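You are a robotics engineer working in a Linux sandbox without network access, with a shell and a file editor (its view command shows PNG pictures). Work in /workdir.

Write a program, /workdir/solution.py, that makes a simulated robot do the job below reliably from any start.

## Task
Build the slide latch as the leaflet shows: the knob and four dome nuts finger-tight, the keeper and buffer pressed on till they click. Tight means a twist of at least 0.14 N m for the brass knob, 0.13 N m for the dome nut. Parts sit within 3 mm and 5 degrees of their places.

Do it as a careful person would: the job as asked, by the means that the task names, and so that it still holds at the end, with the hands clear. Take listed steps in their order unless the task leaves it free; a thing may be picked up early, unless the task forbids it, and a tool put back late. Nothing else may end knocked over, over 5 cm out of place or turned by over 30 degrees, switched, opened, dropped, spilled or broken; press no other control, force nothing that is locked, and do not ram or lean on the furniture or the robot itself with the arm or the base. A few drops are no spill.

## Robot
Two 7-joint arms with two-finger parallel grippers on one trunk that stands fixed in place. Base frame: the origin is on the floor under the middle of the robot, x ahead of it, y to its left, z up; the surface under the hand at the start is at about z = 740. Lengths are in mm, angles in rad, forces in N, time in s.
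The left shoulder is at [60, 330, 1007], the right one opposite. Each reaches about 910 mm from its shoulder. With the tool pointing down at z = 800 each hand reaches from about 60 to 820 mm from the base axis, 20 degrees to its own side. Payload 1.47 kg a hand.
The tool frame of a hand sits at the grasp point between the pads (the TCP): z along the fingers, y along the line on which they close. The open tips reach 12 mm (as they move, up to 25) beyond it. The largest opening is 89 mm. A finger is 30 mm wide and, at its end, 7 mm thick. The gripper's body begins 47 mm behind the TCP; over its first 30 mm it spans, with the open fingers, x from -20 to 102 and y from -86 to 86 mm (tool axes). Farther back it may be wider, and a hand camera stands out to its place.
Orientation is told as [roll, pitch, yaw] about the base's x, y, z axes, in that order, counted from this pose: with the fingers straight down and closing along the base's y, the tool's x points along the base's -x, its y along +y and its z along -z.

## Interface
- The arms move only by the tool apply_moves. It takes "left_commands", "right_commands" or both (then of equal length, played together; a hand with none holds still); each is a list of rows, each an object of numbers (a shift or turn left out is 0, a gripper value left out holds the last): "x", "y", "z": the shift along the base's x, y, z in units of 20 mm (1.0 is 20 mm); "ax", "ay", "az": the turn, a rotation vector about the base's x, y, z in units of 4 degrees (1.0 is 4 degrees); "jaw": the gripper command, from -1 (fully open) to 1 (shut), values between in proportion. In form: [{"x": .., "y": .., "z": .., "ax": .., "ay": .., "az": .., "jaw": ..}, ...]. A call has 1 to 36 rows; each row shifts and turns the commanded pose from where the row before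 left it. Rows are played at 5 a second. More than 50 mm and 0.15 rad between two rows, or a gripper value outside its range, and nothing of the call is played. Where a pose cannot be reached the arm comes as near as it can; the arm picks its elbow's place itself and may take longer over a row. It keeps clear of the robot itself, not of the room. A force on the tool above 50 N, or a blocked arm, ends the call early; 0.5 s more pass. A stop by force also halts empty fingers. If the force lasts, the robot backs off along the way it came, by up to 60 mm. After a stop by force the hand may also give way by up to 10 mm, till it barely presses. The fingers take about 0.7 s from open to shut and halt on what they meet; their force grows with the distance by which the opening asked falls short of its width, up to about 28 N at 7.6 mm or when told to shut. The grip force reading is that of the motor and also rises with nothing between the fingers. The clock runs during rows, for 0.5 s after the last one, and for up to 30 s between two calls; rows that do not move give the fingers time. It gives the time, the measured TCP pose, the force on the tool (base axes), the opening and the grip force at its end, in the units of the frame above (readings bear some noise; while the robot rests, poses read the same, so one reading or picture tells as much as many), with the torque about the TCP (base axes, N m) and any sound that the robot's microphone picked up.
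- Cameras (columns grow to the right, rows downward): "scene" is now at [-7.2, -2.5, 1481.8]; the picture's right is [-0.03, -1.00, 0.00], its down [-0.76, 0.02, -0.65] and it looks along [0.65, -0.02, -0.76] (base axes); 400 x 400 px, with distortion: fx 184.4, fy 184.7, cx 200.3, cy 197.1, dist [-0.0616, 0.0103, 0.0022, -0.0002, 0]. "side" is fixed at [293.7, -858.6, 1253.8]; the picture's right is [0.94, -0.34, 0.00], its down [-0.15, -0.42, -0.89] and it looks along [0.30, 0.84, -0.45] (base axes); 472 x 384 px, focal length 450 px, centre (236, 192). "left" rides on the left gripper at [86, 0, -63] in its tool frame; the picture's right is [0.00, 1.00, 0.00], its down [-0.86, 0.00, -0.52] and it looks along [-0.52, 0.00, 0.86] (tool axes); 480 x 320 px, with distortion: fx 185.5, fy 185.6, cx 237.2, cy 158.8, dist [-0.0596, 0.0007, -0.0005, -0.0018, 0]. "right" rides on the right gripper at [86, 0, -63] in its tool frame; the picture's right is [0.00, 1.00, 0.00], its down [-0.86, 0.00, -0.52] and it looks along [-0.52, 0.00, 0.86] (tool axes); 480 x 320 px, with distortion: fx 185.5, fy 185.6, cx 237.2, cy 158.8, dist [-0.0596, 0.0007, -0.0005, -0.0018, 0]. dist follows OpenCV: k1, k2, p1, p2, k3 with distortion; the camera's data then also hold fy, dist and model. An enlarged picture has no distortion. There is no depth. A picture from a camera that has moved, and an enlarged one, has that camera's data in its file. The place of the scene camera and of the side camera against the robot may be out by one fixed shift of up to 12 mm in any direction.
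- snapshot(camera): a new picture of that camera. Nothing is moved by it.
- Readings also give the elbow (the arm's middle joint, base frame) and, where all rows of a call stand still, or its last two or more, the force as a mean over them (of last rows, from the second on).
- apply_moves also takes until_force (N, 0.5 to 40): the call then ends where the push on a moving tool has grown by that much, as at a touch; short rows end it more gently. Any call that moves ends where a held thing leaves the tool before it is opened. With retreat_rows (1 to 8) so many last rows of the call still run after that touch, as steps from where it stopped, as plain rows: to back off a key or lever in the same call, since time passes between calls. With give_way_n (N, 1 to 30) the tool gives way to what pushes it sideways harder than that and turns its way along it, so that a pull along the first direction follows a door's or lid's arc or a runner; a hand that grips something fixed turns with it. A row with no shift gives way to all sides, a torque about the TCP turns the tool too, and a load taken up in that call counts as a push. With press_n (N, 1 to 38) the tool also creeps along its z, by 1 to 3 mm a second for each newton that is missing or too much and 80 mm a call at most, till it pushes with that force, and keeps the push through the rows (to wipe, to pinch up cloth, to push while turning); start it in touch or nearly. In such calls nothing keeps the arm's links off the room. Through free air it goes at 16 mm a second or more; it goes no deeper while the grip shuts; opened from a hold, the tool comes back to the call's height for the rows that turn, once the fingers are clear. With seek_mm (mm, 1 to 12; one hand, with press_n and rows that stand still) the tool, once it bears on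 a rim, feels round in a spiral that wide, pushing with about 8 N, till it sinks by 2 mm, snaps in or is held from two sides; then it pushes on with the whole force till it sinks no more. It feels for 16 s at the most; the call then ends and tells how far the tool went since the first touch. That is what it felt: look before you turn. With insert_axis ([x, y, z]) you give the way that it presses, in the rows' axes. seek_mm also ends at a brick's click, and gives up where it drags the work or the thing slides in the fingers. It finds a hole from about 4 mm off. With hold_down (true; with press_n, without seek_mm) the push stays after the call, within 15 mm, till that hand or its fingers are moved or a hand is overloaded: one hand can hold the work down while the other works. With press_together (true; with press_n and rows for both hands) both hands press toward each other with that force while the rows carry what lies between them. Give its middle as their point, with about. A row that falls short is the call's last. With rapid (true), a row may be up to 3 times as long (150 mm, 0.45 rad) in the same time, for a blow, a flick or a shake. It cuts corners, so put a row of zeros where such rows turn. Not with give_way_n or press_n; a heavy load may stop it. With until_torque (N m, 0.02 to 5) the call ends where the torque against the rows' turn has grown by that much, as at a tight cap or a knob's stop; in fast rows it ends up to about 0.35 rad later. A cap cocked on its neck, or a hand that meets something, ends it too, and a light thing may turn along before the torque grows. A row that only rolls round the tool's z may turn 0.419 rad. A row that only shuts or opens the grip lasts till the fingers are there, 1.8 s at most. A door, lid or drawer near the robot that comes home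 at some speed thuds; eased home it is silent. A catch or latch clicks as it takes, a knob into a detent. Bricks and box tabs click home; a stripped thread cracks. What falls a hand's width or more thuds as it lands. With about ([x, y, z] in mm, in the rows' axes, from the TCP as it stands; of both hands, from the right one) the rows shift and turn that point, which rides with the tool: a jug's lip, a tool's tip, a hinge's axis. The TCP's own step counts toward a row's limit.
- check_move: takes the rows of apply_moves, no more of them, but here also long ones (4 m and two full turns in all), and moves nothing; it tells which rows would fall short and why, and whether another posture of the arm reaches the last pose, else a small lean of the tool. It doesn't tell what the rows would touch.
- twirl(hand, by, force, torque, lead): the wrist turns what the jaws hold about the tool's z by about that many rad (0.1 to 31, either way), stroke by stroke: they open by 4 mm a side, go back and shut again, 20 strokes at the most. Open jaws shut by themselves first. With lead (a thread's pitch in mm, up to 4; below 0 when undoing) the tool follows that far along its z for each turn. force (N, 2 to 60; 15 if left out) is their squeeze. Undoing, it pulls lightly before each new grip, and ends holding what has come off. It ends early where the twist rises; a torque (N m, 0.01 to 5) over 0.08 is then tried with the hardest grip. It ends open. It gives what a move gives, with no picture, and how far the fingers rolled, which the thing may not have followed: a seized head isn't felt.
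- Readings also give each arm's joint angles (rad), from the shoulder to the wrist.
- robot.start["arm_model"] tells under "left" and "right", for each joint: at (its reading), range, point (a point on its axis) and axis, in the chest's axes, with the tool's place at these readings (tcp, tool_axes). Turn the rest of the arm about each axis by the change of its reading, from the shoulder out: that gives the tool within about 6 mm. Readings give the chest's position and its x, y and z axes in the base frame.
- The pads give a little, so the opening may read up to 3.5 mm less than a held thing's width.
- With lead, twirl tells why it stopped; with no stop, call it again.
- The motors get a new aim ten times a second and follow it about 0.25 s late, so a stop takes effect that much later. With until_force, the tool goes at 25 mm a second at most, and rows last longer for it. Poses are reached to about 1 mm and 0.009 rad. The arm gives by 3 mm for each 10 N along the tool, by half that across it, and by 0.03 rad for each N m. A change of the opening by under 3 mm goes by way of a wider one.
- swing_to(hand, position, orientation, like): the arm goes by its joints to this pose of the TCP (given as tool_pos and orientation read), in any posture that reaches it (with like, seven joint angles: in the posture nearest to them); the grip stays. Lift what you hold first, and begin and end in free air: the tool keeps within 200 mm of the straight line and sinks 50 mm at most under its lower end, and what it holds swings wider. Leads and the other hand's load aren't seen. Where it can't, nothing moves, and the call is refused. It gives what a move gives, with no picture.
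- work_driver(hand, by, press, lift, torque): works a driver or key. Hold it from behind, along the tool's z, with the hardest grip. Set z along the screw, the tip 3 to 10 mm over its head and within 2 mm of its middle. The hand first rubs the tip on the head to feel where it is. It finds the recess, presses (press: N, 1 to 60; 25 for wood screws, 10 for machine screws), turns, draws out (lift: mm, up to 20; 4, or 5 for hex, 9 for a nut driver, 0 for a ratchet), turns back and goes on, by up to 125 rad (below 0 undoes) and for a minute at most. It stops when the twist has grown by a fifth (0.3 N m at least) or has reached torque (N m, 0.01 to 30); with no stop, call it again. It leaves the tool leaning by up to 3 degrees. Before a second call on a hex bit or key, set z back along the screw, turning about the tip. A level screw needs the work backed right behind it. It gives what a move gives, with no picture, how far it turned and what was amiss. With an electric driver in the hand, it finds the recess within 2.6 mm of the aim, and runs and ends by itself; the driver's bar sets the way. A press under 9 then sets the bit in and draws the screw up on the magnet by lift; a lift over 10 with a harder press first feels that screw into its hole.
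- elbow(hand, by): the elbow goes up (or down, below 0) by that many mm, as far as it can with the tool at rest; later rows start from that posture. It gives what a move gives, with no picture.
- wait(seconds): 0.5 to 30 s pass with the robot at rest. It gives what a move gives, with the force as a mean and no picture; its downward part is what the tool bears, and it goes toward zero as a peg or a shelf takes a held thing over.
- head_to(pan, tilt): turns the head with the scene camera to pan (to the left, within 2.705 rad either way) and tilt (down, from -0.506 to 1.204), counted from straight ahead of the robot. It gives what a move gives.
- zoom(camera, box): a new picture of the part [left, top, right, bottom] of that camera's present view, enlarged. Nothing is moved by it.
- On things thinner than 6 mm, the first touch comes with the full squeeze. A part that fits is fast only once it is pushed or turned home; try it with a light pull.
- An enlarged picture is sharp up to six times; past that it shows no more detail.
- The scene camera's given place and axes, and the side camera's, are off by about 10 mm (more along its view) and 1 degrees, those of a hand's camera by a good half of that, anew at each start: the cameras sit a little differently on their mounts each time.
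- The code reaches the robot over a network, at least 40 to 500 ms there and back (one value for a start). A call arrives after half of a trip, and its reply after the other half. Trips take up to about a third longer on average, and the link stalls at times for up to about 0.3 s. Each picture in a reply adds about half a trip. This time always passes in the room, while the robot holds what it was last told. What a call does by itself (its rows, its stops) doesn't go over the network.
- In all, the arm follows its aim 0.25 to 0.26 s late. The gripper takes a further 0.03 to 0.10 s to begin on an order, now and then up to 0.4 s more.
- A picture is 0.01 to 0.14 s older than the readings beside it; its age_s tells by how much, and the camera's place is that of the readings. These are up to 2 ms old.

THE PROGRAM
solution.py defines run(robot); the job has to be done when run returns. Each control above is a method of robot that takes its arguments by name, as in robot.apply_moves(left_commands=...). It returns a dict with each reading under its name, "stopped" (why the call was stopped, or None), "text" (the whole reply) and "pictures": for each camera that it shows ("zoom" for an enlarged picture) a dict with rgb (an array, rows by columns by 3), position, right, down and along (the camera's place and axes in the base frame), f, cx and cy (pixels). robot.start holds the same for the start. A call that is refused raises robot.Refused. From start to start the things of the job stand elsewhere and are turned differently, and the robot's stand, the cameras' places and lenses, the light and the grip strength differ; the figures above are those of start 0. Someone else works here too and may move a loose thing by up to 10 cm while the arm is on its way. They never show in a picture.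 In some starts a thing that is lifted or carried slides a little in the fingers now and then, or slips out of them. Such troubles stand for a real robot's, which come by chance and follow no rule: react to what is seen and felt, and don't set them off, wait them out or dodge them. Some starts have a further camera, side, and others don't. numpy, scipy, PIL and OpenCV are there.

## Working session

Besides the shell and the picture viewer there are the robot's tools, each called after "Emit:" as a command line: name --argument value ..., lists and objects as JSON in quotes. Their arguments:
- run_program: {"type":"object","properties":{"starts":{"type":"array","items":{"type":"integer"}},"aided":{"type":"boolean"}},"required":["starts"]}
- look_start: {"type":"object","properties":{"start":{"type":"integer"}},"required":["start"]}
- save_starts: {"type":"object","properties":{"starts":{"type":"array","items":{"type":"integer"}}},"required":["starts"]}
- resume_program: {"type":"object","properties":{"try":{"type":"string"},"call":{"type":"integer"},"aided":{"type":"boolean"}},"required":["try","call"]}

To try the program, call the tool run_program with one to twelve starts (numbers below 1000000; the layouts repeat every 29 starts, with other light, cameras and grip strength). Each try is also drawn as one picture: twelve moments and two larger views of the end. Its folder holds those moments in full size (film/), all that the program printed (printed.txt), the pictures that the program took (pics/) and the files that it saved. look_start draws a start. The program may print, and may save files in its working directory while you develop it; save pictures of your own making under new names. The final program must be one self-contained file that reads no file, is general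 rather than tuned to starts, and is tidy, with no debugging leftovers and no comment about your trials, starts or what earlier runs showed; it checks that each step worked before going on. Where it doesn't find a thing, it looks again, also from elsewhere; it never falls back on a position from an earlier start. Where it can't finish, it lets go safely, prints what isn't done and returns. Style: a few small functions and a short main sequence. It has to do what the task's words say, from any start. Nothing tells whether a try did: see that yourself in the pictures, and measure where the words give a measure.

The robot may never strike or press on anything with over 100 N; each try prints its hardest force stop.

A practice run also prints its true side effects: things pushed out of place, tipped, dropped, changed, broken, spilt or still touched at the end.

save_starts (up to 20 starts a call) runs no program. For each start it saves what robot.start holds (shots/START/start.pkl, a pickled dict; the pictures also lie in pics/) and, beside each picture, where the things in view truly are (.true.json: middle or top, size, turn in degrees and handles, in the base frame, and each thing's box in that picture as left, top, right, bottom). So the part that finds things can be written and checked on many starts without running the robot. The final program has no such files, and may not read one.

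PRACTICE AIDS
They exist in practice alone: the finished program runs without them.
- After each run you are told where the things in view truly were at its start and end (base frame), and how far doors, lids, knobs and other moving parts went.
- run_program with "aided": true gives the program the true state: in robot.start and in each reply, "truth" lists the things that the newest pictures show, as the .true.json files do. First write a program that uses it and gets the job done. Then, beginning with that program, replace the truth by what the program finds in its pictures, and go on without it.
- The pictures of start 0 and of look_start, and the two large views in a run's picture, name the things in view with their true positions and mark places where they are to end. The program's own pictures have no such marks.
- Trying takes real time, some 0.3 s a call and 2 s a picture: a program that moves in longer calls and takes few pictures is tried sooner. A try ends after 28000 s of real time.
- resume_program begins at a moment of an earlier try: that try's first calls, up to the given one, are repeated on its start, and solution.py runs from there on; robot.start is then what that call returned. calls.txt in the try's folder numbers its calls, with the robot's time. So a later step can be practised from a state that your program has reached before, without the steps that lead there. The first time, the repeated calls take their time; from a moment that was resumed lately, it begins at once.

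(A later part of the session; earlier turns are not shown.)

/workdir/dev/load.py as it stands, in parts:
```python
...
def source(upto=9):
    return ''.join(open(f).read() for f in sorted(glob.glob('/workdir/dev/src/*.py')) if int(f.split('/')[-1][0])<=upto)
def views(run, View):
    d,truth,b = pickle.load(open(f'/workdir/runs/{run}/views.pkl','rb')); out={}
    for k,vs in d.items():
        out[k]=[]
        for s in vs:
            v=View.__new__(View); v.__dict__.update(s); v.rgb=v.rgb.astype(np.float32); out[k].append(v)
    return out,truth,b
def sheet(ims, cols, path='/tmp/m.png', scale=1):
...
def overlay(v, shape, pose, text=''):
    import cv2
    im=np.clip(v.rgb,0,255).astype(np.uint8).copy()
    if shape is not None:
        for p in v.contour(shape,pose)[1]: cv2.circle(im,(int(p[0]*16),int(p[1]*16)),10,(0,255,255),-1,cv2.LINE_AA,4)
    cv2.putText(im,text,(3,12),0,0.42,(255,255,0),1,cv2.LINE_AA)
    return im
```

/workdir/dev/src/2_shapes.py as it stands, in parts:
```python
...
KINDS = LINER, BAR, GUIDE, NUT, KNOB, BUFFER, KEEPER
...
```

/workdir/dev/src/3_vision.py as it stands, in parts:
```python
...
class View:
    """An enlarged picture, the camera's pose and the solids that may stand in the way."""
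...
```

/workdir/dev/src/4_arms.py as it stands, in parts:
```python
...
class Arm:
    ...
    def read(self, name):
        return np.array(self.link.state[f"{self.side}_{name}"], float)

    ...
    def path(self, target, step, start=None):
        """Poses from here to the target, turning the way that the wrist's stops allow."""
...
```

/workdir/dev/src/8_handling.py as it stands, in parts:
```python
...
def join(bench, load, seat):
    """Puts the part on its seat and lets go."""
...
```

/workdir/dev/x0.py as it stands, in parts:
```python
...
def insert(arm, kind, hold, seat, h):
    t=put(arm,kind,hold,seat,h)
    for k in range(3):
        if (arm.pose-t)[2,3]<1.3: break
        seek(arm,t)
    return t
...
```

View /workdir/runs/022_start0/film.png

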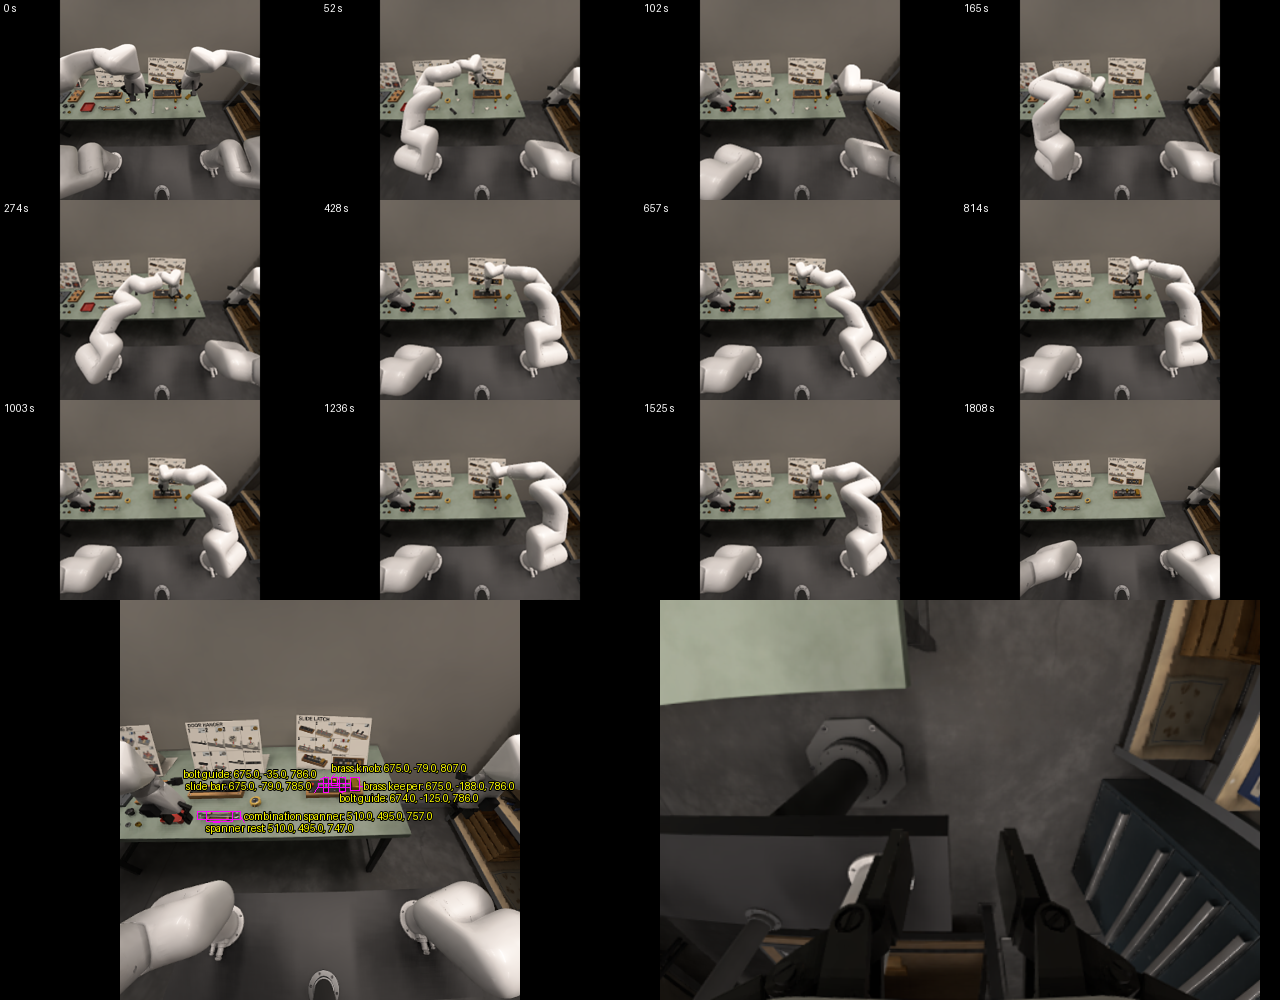

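```bash
cd /workdir; cut -c1-150 runs/022_start0/printed.txt | grep -vE "creep|spot|Trouble: apply|strokes" | head -80; cat > dev/showlog.py <<'E'
import pickle,sys,numpy as np
s,log=pickle.load(open(f'/workdir/runs/{sys.argv[1]}/log.pkl','rb'))
for i in range(int(sys.argv[2]),min(len(log),int(sys.argv[3]))+1):
    n,k,r=log[i-1]
    side='left' if 'left_commands' in k else 'right' if 'right_commands' in k else None
    if isinstance(r,str): print(i,n,'REFUSED',r); continue
    if not side: print(i,n,r.get('clock','')); continue
    ex=' | '.join(l for l in r['text'].split('\n') if not l.startswith(('left_','right_','clock','chest','head pan','stopped','right joints allow','left joints allow')))
    print(i,r['clock'],side[0],len(k[side+'_commands']),{a:b for a,b in k.items() if 'commands' not in a and a!='insert_axis'},r[side+'_tool_pos'],r[side+'_orientation'],r[side+'_contact_force'],r[side+'_ft_torque'][2],r[side+'_width'],(r['stopped'] or '')[11:75],ex[:200])
E
python3 dev/showlog.py 022_start6 936 952;  python3 dev/showlog.py 022_start6 571 584
```

```text
[19] calibrated right 5 0.9 [  1.66   2.3    0.34   0.48  -5.44   9.48   1.45   4.26  -0.71 -12.01]
[36] calibrated left 5 0.88 [  5.22  -8.72   0.75  -5.98   0.16 -12.49   0.05   0.06   0.    -0.01]
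[36] base [674.95 -79.94 774.29] -0.4085541537683923
[55] survey [('dome nut', 456, -375), ('liner', 494, -69), ('buffer', 499, -150), ('dome nut', 532, -270), ('knob', 578, -161), ('dome nut', 737, -402
[55] STEP liner [674.97 -34.94] t 102.7
[71]   taken 24.0 27.7 0.94 [ 0.16 -0.2   0.99] [0.77 0.11 0.98]
[74]   in hand 0.93 0.94 [-0.07 -0.01 -0.22] [-0.09  0.75 -0.05]
[83]   lower 5 [ 1.06 -0.55  0.83] [0.1 0.7 0.8] []
[87]   seen 0.97 [ 0.57 -0.38  0.42] [  0.02  -0.34 -10.14]
[87] STEP liner [ 674.94 -124.94] t 143.3
[101]   taken 24.3 28.5 0.96 [-0.04 -0.07 -0.25] [-0.23 -0.22 -0.31]
Trouble: the left hand did not get where it should (stopped in row 22 (left hand): the held thing left the tool; the commanded pose is now the measure
[120]   taken 4.0 26.6 0.36 [-0.09 -0.93  0.63] [0.24 0.47 0.63]
Trouble: the liner is not between the pads as it should be.
[142]   taken 4.1 25.4 0.36 [-0.57 -1.82  0.13] [-0.11 -0.48  0.13]
Trouble: the liner is not between the pads as it should be.
[159]   taken 3.9 26.0 0.35 [ 1.38 -2.16 -0.33] [ 0.22 -0.57 -0.33]
Trouble: the liner is not between the pads as it should be.
[177]   taken 4.0 25.3 0.33 [-2.18  0.21  0.06] [-0.28  0.31  0.07]
Trouble: the liner is not between the pads as it should be.
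[196]   taken 4.2 25.8 0.52 [-0.81 -1.12  0.71] [0.16 0.29 0.71]
[196]   aside [520.   -39.97]
[199]   in hand 0.47 0.52 [0.04 0.16 0.83] [ 0.    5.56 -0.11]
[215]   taken 24.1 27.7 0.92 [ 0.05 -0.03  0.39] [ 0.22 -0.02  0.39]
[218]   in hand 0.93 0.92 [ 0.05 -0.02  0.22] [-0.61  8.8   0.42]
[228]   lower 5 [0.27 0.54 0.79] [-0.5 -2.1  0.3] []
[232]   seen 0.97 [-0.07  0.52  0.48] [ -1.26  -3.69 -12.58]
[232] STEP slide bar [674.95 -79.94] t 406.8
[246]   taken 21.8 28.1 0.78 [ 1.3  -0.57  0.  ] [ 0.33 -0.32  0.  ]
[249]   in hand 0.68 0.78 [-0.01  0.1  -0.19] [ 0.19  2.2  -1.27]
[259]   lower 5 [ 0.38 -0.2   1.  ] [-0.3  0.6 -0.5] []
[263]   seen 0.77 [ 0.49 -1.12 -0.15] [-0.81  0.42  2.4 ]
[263] STEP guide [674.97 -34.94] t 444.9
[280]   taken 23.8 28.1 0.86 [-0.58 -0.02  0.29] [-0.58 -0.38  0.29]
[283]   in hand 0.88 0.86 [0.05 0.01 0.21] [-0.06  6.52  0.06]
[294]   lower 5 [0.47 0.02 0.61] [-1.1 -0.3  4.1] []
[299]   seen 0.74 [-0.17  0.21 -0.18] [-1.12 -3.55 -0.02]
[299] STEP guide [ 674.94 -124.94] t 496.5
[312]   taken 23.8 27.8 0.78 [ 0.18 -0.09 -0.03] [-0.07  0.04 -0.12]
[315]   in hand 0.82 0.78 [ 0.2  -0.03  0.07] [-0.08 14.4   0.36]
[317]   lower 5 [ 0.62 -0.24  1.1 ] [ 0.2  0.3 -1.7] []
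[321]   seen 0.76 [ 0.21 -0.13 -0.32] [ 0.05 -3.57 -2.01]
[321] STEP dome nut [702.97 -34.95] t 532.1
[337]   taken 17.2 27.8 0.85 [-0.77 -0.29  0.2 ] [-0.12 -0.31  0.24]
[340]   in hand 0.88 0.85 [0.12 0.01 0.16] [ 0.01 19.18 -0.04]
[344]   lower 4 [-0.1   0.19  7.58] [ 0.1 -0.7  0.2] []
[345]   pull False
[346]   lower 4 [-0.15  0.29  7.98] [ 0.5 -0.6  0.8] []
[347]   seek stopped in row 1 (right hand): it sank and bears again, or is held from two sides; the commanded pose is now the measured one
[348]   pull False
[352]   in hand 0.88 0.85 [ 0.15 -0.04  0.21] [-0.04 17.12 -0.  ]
[362]   lower 4 [0.28 0.28 7.41] [ 0.1 -1.  -0.4] []
[363]   pull True
[482]   seen 0.9 [-0.3   0.02  0.23] [ 1.38 -0.12  2.16]
[482] STEP dome nut [ 702.94 -124.95] t 747.5
[494]   taken 17.1 28.1 0.81 [-2.13 -0.25  0.59] [-0.36  0.4   0.6 ]
[497]   in hand 0.92 0.81 [ 0.13  0.   -0.1 ] [ 0.09 23.61 -0.14]
[507]   lower 4 [-0.15  0.22  7.87] [-0.4 -0.3  0.2] []
[508]   pull False
[509]   lower 4 [-0.05  0.22  7.97] [ 0.2  0.3 -0.2] []
[510]   seek None
[513]   pull True
[604]   seen 0.92 [-0.52 -0.2   0.26] [ 1.   -0.94  8.43]
[604] STEP dome nut [646.97 -34.93] t 940.0
[622]   taken 17.3 27.8 0.76 [ 0.02 -0.33 -0.9 ] [-0.08  0.31 -0.9 ]
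[625]   in hand 0.79 0.76 [ 0.04  0.04 -0.  ] [ 0.09  6.76 -0.  ]
[627]   lower 4 [0.25 0.32 7.91] [0.8 1.3 0.2] []
[628]   pull True
[749]   seen 0.84 [0.02 0.11 0.39] [ 0.32 -2.3   2.6 ]
[749] STEP dome nut [ 646.94 -124.93] t 1125.7
[762]   taken 16.7 28.0 0.8 [ 0.16 -0.26 -0.01] [ 0.11  0.55 -0.03]
[765]   in hand 0.76 0.8 [0.04 0.03 0.17] [-0.04  4.   -0.04]
[775]   lower 4 [0.18 0.36 7.66] [-0.6 -0.3 -0.5] []
[776]   pull False
[777]   lower 4 [-0.12  0.06  7.96] [ 0.4 -0.3 -0.5] []
[778]   seek stopped in row 1 (right hand): it sank and bears again, or is held from two sides; the commanded pose is now the measured one
[779]   pull False
[783]   in hand 0.85 0.8 [ 0.01 -0.01  0.2 ] [-0.14  0.59  0.06]
[785]   lower 4 [-0.2   0.32  8.28] [ 0.5  1.9 -3.2] []
[787]   pull False
936 1351.7 r 2 {} [675.4, -28.5, 840.4] [-0.002, -0.009, -2.627] [-0.9, 0.5, -1.5] -0.02 29.7  
937 1352.5 r 1 {} [675.5, -28.8, 841.2] [-0.002, -0.009, -2.618] [-0.2, -1.0, -1.9] -0.02 29.7  
938 1353.4 r 1 {} [676.7, -29.4, 840.0] [0.003, -0.002, -2.618] [-0.2, -0.1, -0.7] 0.0 29.7  
939 1354.4 r 1 {} [676.0, -29.1, 841.3] [-0.002, -0.009, -2.618] [-0.1, -0.1, -1.1] -0.02 29.7  
940 1355.3 r 1 {} [676.0, -30.0, 839.4] [0.003, -0.004, -2.625] [0.3, 0.1, -1.1] -0.01 29.7  
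941 1356.2 r 1 {} [676.1, -29.9, 839.5] [0.002, -0.005, -2.625] [0.0, 0.7, -1.6] 0.01 29.7  
942 1357.1 r 1 {} [675.1, -28.5, 840.2] [0.002, -0.005, -2.616] [0.2, -0.5, -1.1] 0.01 29.7  
943 1358.0 r 1 {} [675.2, -28.7, 840.2] [0.002, -0.005, -2.616] [0.6, -0.6, -1.4] -0.01 29.7  
944 1358.9 r 1 {} [676.0, -30.1, 840.5] [-0.005, -0.012, -2.625] [0.4, 0.1, -1.7] -0.01 29.7  
945 1361.0 r 15 {'until_force': 4} [676.3, -29.9, 835.9] [-0.005, -0.01, -2.625] [0.3, 0.5, 0.6] 0.0 29.7 row 7 (right hand): the force on the tool changed by as much as  
946 1363.9 r 11 {'until_force': 5} [675.4, -31.1, 842.5] [-0.004, -0.012, -2.625] [-0.2, -0.4, -3.0] -0.02 29.7  
947 1366.6 r 17 {'until_force': 4} [676.1, -30.1, 835.9] [-0.004, -0.01, -2.625] [-0.2, 0.1, -0.8] 0.05 29.7 row 10 (right hand): the force on the tool changed by as much as 
948 1384.0 r 1 {'press_n': 9, 'seek_mm': 3} [676.8, -33.8, 835.9] [-0.002, -0.004, -2.625] [-1.2, 3.0, 5.7] 0.03 29.7  the right tool went since the first touch: [1.1, -3.8, -0.1]
949 1384.8 r 1 {} [676.5, -35.1, 835.7] [-0.003, -0.005, -2.621] [-0.4, 2.3, 5.2] -0.02 29.7  
950 1385.7 r 1 {} [676.8, -35.5, 835.8] [-0.004, -0.009, -2.622] [-1.9, 1.1, 4.9] -0.03 29.7  
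951 1386.6 r 1 {} [676.8, -35.7, 835.8] [-0.002, -0.01, -2.623] [-0.6, 0.7, 2.0] 0.04 29.7  
952 1389.5 r 11 {'until_force': 5} [676.9, -36.1, 839.9] [0.0, -0.012, -2.623] [1.4, 1.0, -1.5] -0.02 29.7  
571 818.0 r 2 {} [648.0, 15.3, 838.4] [0.007, -0.023, -3.061] [0.3, 0.2, 0.1] -0.01 17.1  
572 818.9 r 1 {} [647.6, 15.5, 837.1] [0.0, -0.014, -3.061] [0.4, 0.9, -1.0] -0.01 17.1  
573 819.8 r 1 {} [647.6, 15.5, 837.2] [0.007, -0.025, -3.061] [0.0, 0.4, -0.5] 0.01 17.1  
574 820.6 r 1 {} [647.5, 15.5, 836.9] [0.0, -0.014, -3.061] [0.1, -0.1, 0.1] -0.03 17.1  
575 821.6 r 1 {} [646.8, 15.4, 837.3] [0.0, -0.016, -3.061] [-0.5, -0.8, -0.6] -0.03 17.1  
576 822.5 r 1 {} [646.7, 15.4, 837.4] [0.009, -0.018, -3.053] [-0.4, -1.0, 0.3] -0.03 17.1  
577 823.4 r 1 {} [647.9, 15.2, 838.5] [0.0, -0.014, -3.061] [0.2, -0.1, -0.2] -0.01 17.1  
578 824.4 r 1 {} [648.0, 15.3, 837.7] [0.005, -0.023, -3.061] [0.8, -0.3, -0.4] 0.02 17.1  
579 825.4 r 1 {} [647.5, 14.2, 837.6] [0.003, -0.021, -3.061] [-0.3, 0.6, -1.3] 0.01 17.1  
580 828.1 r 18 {'until_force': 4} [647.8, 15.3, 831.2] [0.005, -0.021, -3.061] [-0.1, 0.0, -0.2] 0.03 17.1 row 10 (right hand): the force on the tool changed by as much as 
581 831.0 r 11 {'until_force': 5} [648.4, 14.4, 836.9] [0.003, -0.021, -3.061] [-0.5, 0.2, 0.5] 0.02 17.1  
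582 833.7 r 17 {'until_force': 4} [648.3, 15.1, 831.4] [0.003, -0.021, -3.061] [-0.9, 0.7, 1.3] 0.0 17.1 row 10 (right hand): the force on the tool changed by as much as 
583 844.0 r 1 {'press_n': 9, 'seek_mm': 3} [648.1, 15.3, 830.4] [0.012, -0.008, -3.075] [-0.6, -0.4, 0.7] -0.02 17.1 row 1 (right hand): it sank and bears again, or is held from two the right tool went since the first touch: [-0.3, 0.1, -0.8]
584 846.9 r 11 {'until_force': 5} [648.6, 16.8, 836.1] [0.011, -0.008, -3.075] [0.4, 0.1, -0.9] 0.0 17.1  
```

```bash
cd /workdir; cat >> dev/load.py <<'E'
def logged(run, View):
    """Views logged by the harness, with their pictures."""
    import cv2
    out=[]
    for s in pickle.load(open(f'/workdir/runs/{run}/views.pkl','rb')):
        rgb=np.array(Image.open(f"/workdir/runs/{run}/pics/{s['n']:03d}_zoom.png").convert('RGB'))
        v=View(cv2.GaussianBlur(rgb.astype(np.float32),(0,0),0.8),s['focal'],s['centre'],s['camera'],s['screens']); v.meta=s; out.append(v)
    return out
E
cat > dev/showviews.py <<'E'
import sys; sys.path.insert(0,'/workdir/dev')
from load import *
exec(source(9))
K={k.name:k for k in KINDS}
V={v.meta['n']:v for v in logged(sys.argv[1],View)}
ims=[]
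for n in map(int,sys.argv[2:]):
    v=V[min(V,key=lambda m:abs(m-n))]; m=v.meta
    ims.append(overlay(v,K[m['kind']].shape if m['kind'] else None,m['pose'],f"{m['n']} {m['who']} {m['side']}"))
sheet(ims,min(3,len(ims)),scale=0.9)
E
sed -n 8,24p runs/022_start0/printed.txt | cut -c1-250; python3 dev/showviews.py 022_start0 101 106 111 114 120 196; python3 dev/showlog.py 022_start0 101 106 | cut -c1-330
```

```text
[71]   taken 24.0 27.7 0.94 [ 0.16 -0.2   0.99] [0.77 0.11 0.98]
[74]   in hand 0.93 0.94 [-0.07 -0.01 -0.22] [-0.09  0.75 -0.05]
[83]   lower 5 [ 1.06 -0.55  0.83] [0.1 0.7 0.8] []
[87]   seen 0.97 [ 0.57 -0.38  0.42] [  0.02  -0.34 -10.14]
[87] STEP liner [ 674.94 -124.94] t 143.3
[91]   spot liner left [610.35 223.6 ] 0.91 [0.07 0.23] -0.0 tilt 0.3 cost 1.9
[94]   spot liner left [610.18 223.61] 0.91 [-0.18  0.01] 0.0 tilt 0.3 cost 1.9
[101]   taken 24.3 28.5 0.96 [-0.04 -0.07 -0.25] [-0.23 -0.22 -0.31]
Trouble: the left hand did not get where it should (stopped in row 22 (left hand): the held thing left the tool; the commanded pose is now the measured one).
[111]   spot liner left [ 597.48 -136.91] 0.65 [-0.48 -0.22] -0.0 tilt 0 cost 5.1
[114]   spot liner left [ 597.64 -137.11] 0.66 [ 0.16 -0.2 ] 0.01 tilt 0 cost 5.4
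[120]   taken 4.0 26.6 0.36 [-0.09 -0.93  0.63] [0.24 0.47 0.63]
Trouble: the liner is not between the pads as it should be.
[129]   spot liner left [ 597.84 -137.35] 0.64 [-0.35  0.01] -0.0 tilt 0 cost 5.4
[132]   spot liner left [ 598.24 -137.22] 0.7 [0.41 0.13] -0.0 tilt 0 cost 5.4
[142]   taken 4.1 25.4 0.36 [-0.57 -1.82  0.13] [-0.11 -0.48  0.13]
Trouble: the liner is not between the pads as it should be.
101 zoom 
102 170.4 l 22 {} [667.4, -125.4, 828.4] [-0.005, 0.295, 3.14] [0.6, 0.1, -0.5] 0.0 0.1 row 22 (left hand): the held thing left the tool; the commanded  
103 171.5 l 1 {} [667.5, -125.6, 828.8] [-0.004, 0.297, 3.14] [0.4, 0.3, -0.9] 0.0 9.8  
104 176.8 l 23 {} [339.9, 479.1, 985.6] [0.003, 0.004, 3.136] [0.2, 0.1, -1.2] 0.02 9.8  
105 180.8 r 15 {} [609.9, -123.5, 952.2] [0.002, 0.353, -3.14] [-0.6, 0.1, -0.5] 0.02 60.5  
106 wait 181.9Traceback (most recent call last):
  File "/workdir/dev/showviews.py", line 5, in <module>
    V={v.meta['n']:v for v in logged(sys.argv[1],View)}
                              ~~~~~~^^^^^^^^^^^^^^^^^^
  File "/workdir/dev/load.py", line 35, in logged
    rgb=np.array(Image.open(f"/workdir/runs/{run}/pics/{s['n']:03d}_zoom.png").convert('RGB'))
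                 ~~~~~~~~~~^^^^^^^^^^^^^^^^^^^^^^^^^^^^^^^^^^^^^^^^^^^^^^^^^^^
    fp = builtins.open(filename, "rb")
FileNotFoundError: [Errno 2] No such file or directory: '/workdir/runs/022_start0/pics/004_zoom.png'
```

View /tmp/m.png

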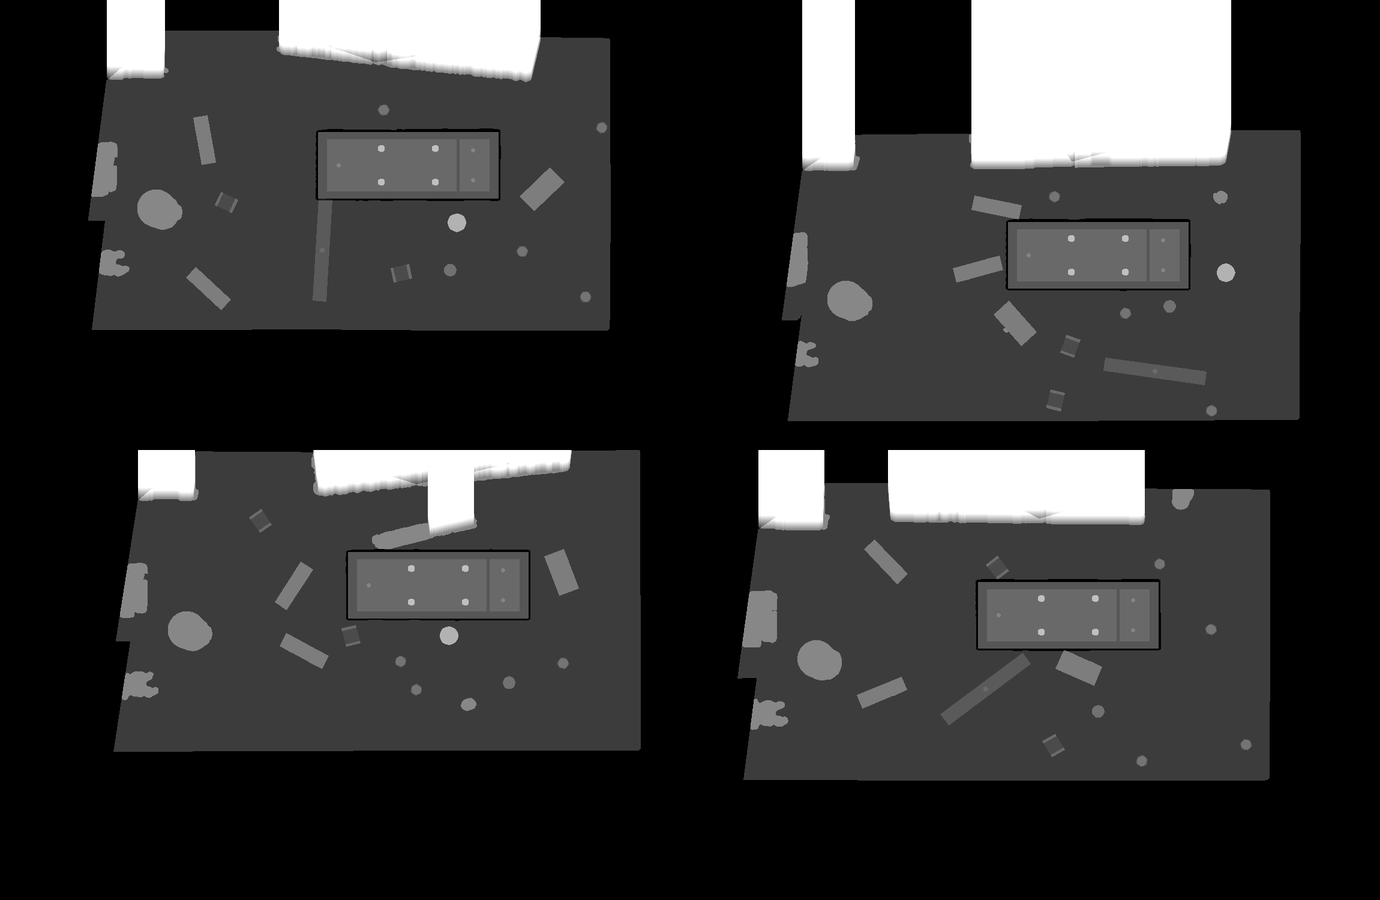

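```bash
cd /workdir; ls runs/022_start0/pics | grep png | tr '\n' ' ' | cut -c1-900; ls runs/022_start0/pics | wc -l; python3 -c "
import pickle;print([s['n'] for s in pickle.load(open('runs/022_start0/views.pkl','rb'))])"
```

```text
000_left.png 000_right.png 000_scene.png 000_side.png 005_zoom.png 009_zoom.png 013_zoom.png 017_zoom.png 020_zoom.png 024_zoom.png 031_zoom.png 035_zoom.png 039_zoom.png 042_zoom.png 046_zoom.png 050_zoom.png 054_zoom.png 060_zoom.png 064_zoom.png 067_zoom.png 071_zoom.png 076_zoom.png 079_zoom.png 090_zoom.png 093_zoom.png 1004_zoom.png 1022_zoom.png 1049_zoom.png 108_zoom.png 1108_zoom.png 1111_zoom.png 1114_zoom.png 1119_zoom.png 1122_zoom.png 113_zoom.png 117_zoom.png 1190_zoom.png 1195_zoom.png 1198_zoom.png 1204_zoom.png 1207_zoom.png 1222_zoom.png 1225_zoom.png 1228_zoom.png 1231_zoom.png 1235_zoom.png 1238_zoom.png 1241_zoom.png 124_zoom.png 1254_zoom.png 1257_zoom.png 1261_zoom.png 1278_zoom.png 132_zoom.png 137_zoom.png 140_zoom.png 147_zoom.png 153_zoom.png 158_zoom.png 161_zoom.png 172_zoom.png 178_zoom.png 183_zoom.png 186_zoom.png 191_zoom.png 197_zoom.png 202_zoom.png 205
264
[4, 7, 10, 13, 16, 19, 24, 27, 30, 33, 36, 39, 42, 46, 49, 52, 55, 59, 62, 71, 74, 87, 91, 94, 101, 107, 111, 114, 120, 125, 129, 132, 142, 147, 151, 154, 159, 164, 168, 171, 177, 182, 186, 189, 196, 199, 207, 210, 215, 218, 232, 235, 238, 246, 249, 263, 267, 270, 280, 283, 299, 302, 305, 312, 315, 321, 325, 328, 337, 340, 352, 482, 485, 488, 494, 497, 543, 604, 607, 610, 622, 625, 749, 753, 756, 762, 765, 783, 794, 801, 804, 807, 821, 824, 841, 859, 866, 869, 872, 879, 882, 900, 903, 906, 942, 960, 986, 1044, 1047, 1050, 1055, 1058, 1125, 1129, 1132, 1138, 1141, 1156, 1159, 1162, 1165, 1169, 1172, 1175, 1188, 1191, 1194, 1211]
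```

```bash
cd /workdir; python3 - <<'E'
p='dev/load.py'; s=open(p).read()
s=s.replace("""    for s in pickle.load(open(f'/workdir/runs/{run}/views.pkl','rb')):
        rgb=np.array(Image.open(f"/workdir/runs/{run}/pics/{s['n']:03d}_zoom.png").convert('RGB'))""","""    files=sorted(glob.glob(f'/workdir/runs/{run}/pics/*_zoom.png'),key=lambda f:int(f.split('/')[-1].split('_')[0]))
    S=pickle.load(open(f'/workdir/runs/{run}/views.pkl','rb'))
    for s,f in zip(S,files[len(files)-len(S):]):
        rgb=np.array(Image.open(f).convert('RGB'))""")
open(p,'w').write(s)
E
python3 dev/showviews.py 022_start0 101 107 111 120 196 199; sed -n 118,130p runs/022_start0/calls.txt; head -8 runs/022_start0/calls.txt
```

```text
118 205.5 s apply_moves
119 206.6 s wait
120 206.8 s zoom
121 208.1 s apply_moves
122 213.9 s apply_moves
123 218.1 s apply_moves
124 219.2 s wait
125 219.4 s zoom
126 227.0 s apply_moves
127 232.8 s apply_moves
128 233.9 s wait
129 234.1 s zoom
130 236.5 s apply_moves
1 5.2 s apply_moves
2 6.4 s apply_moves
3 7.5 s wait
4 7.6 s zoom
5 15.4 s apply_moves
6 16.6 s wait
7 16.7 s zoom
8 20.6 s apply_moves
```

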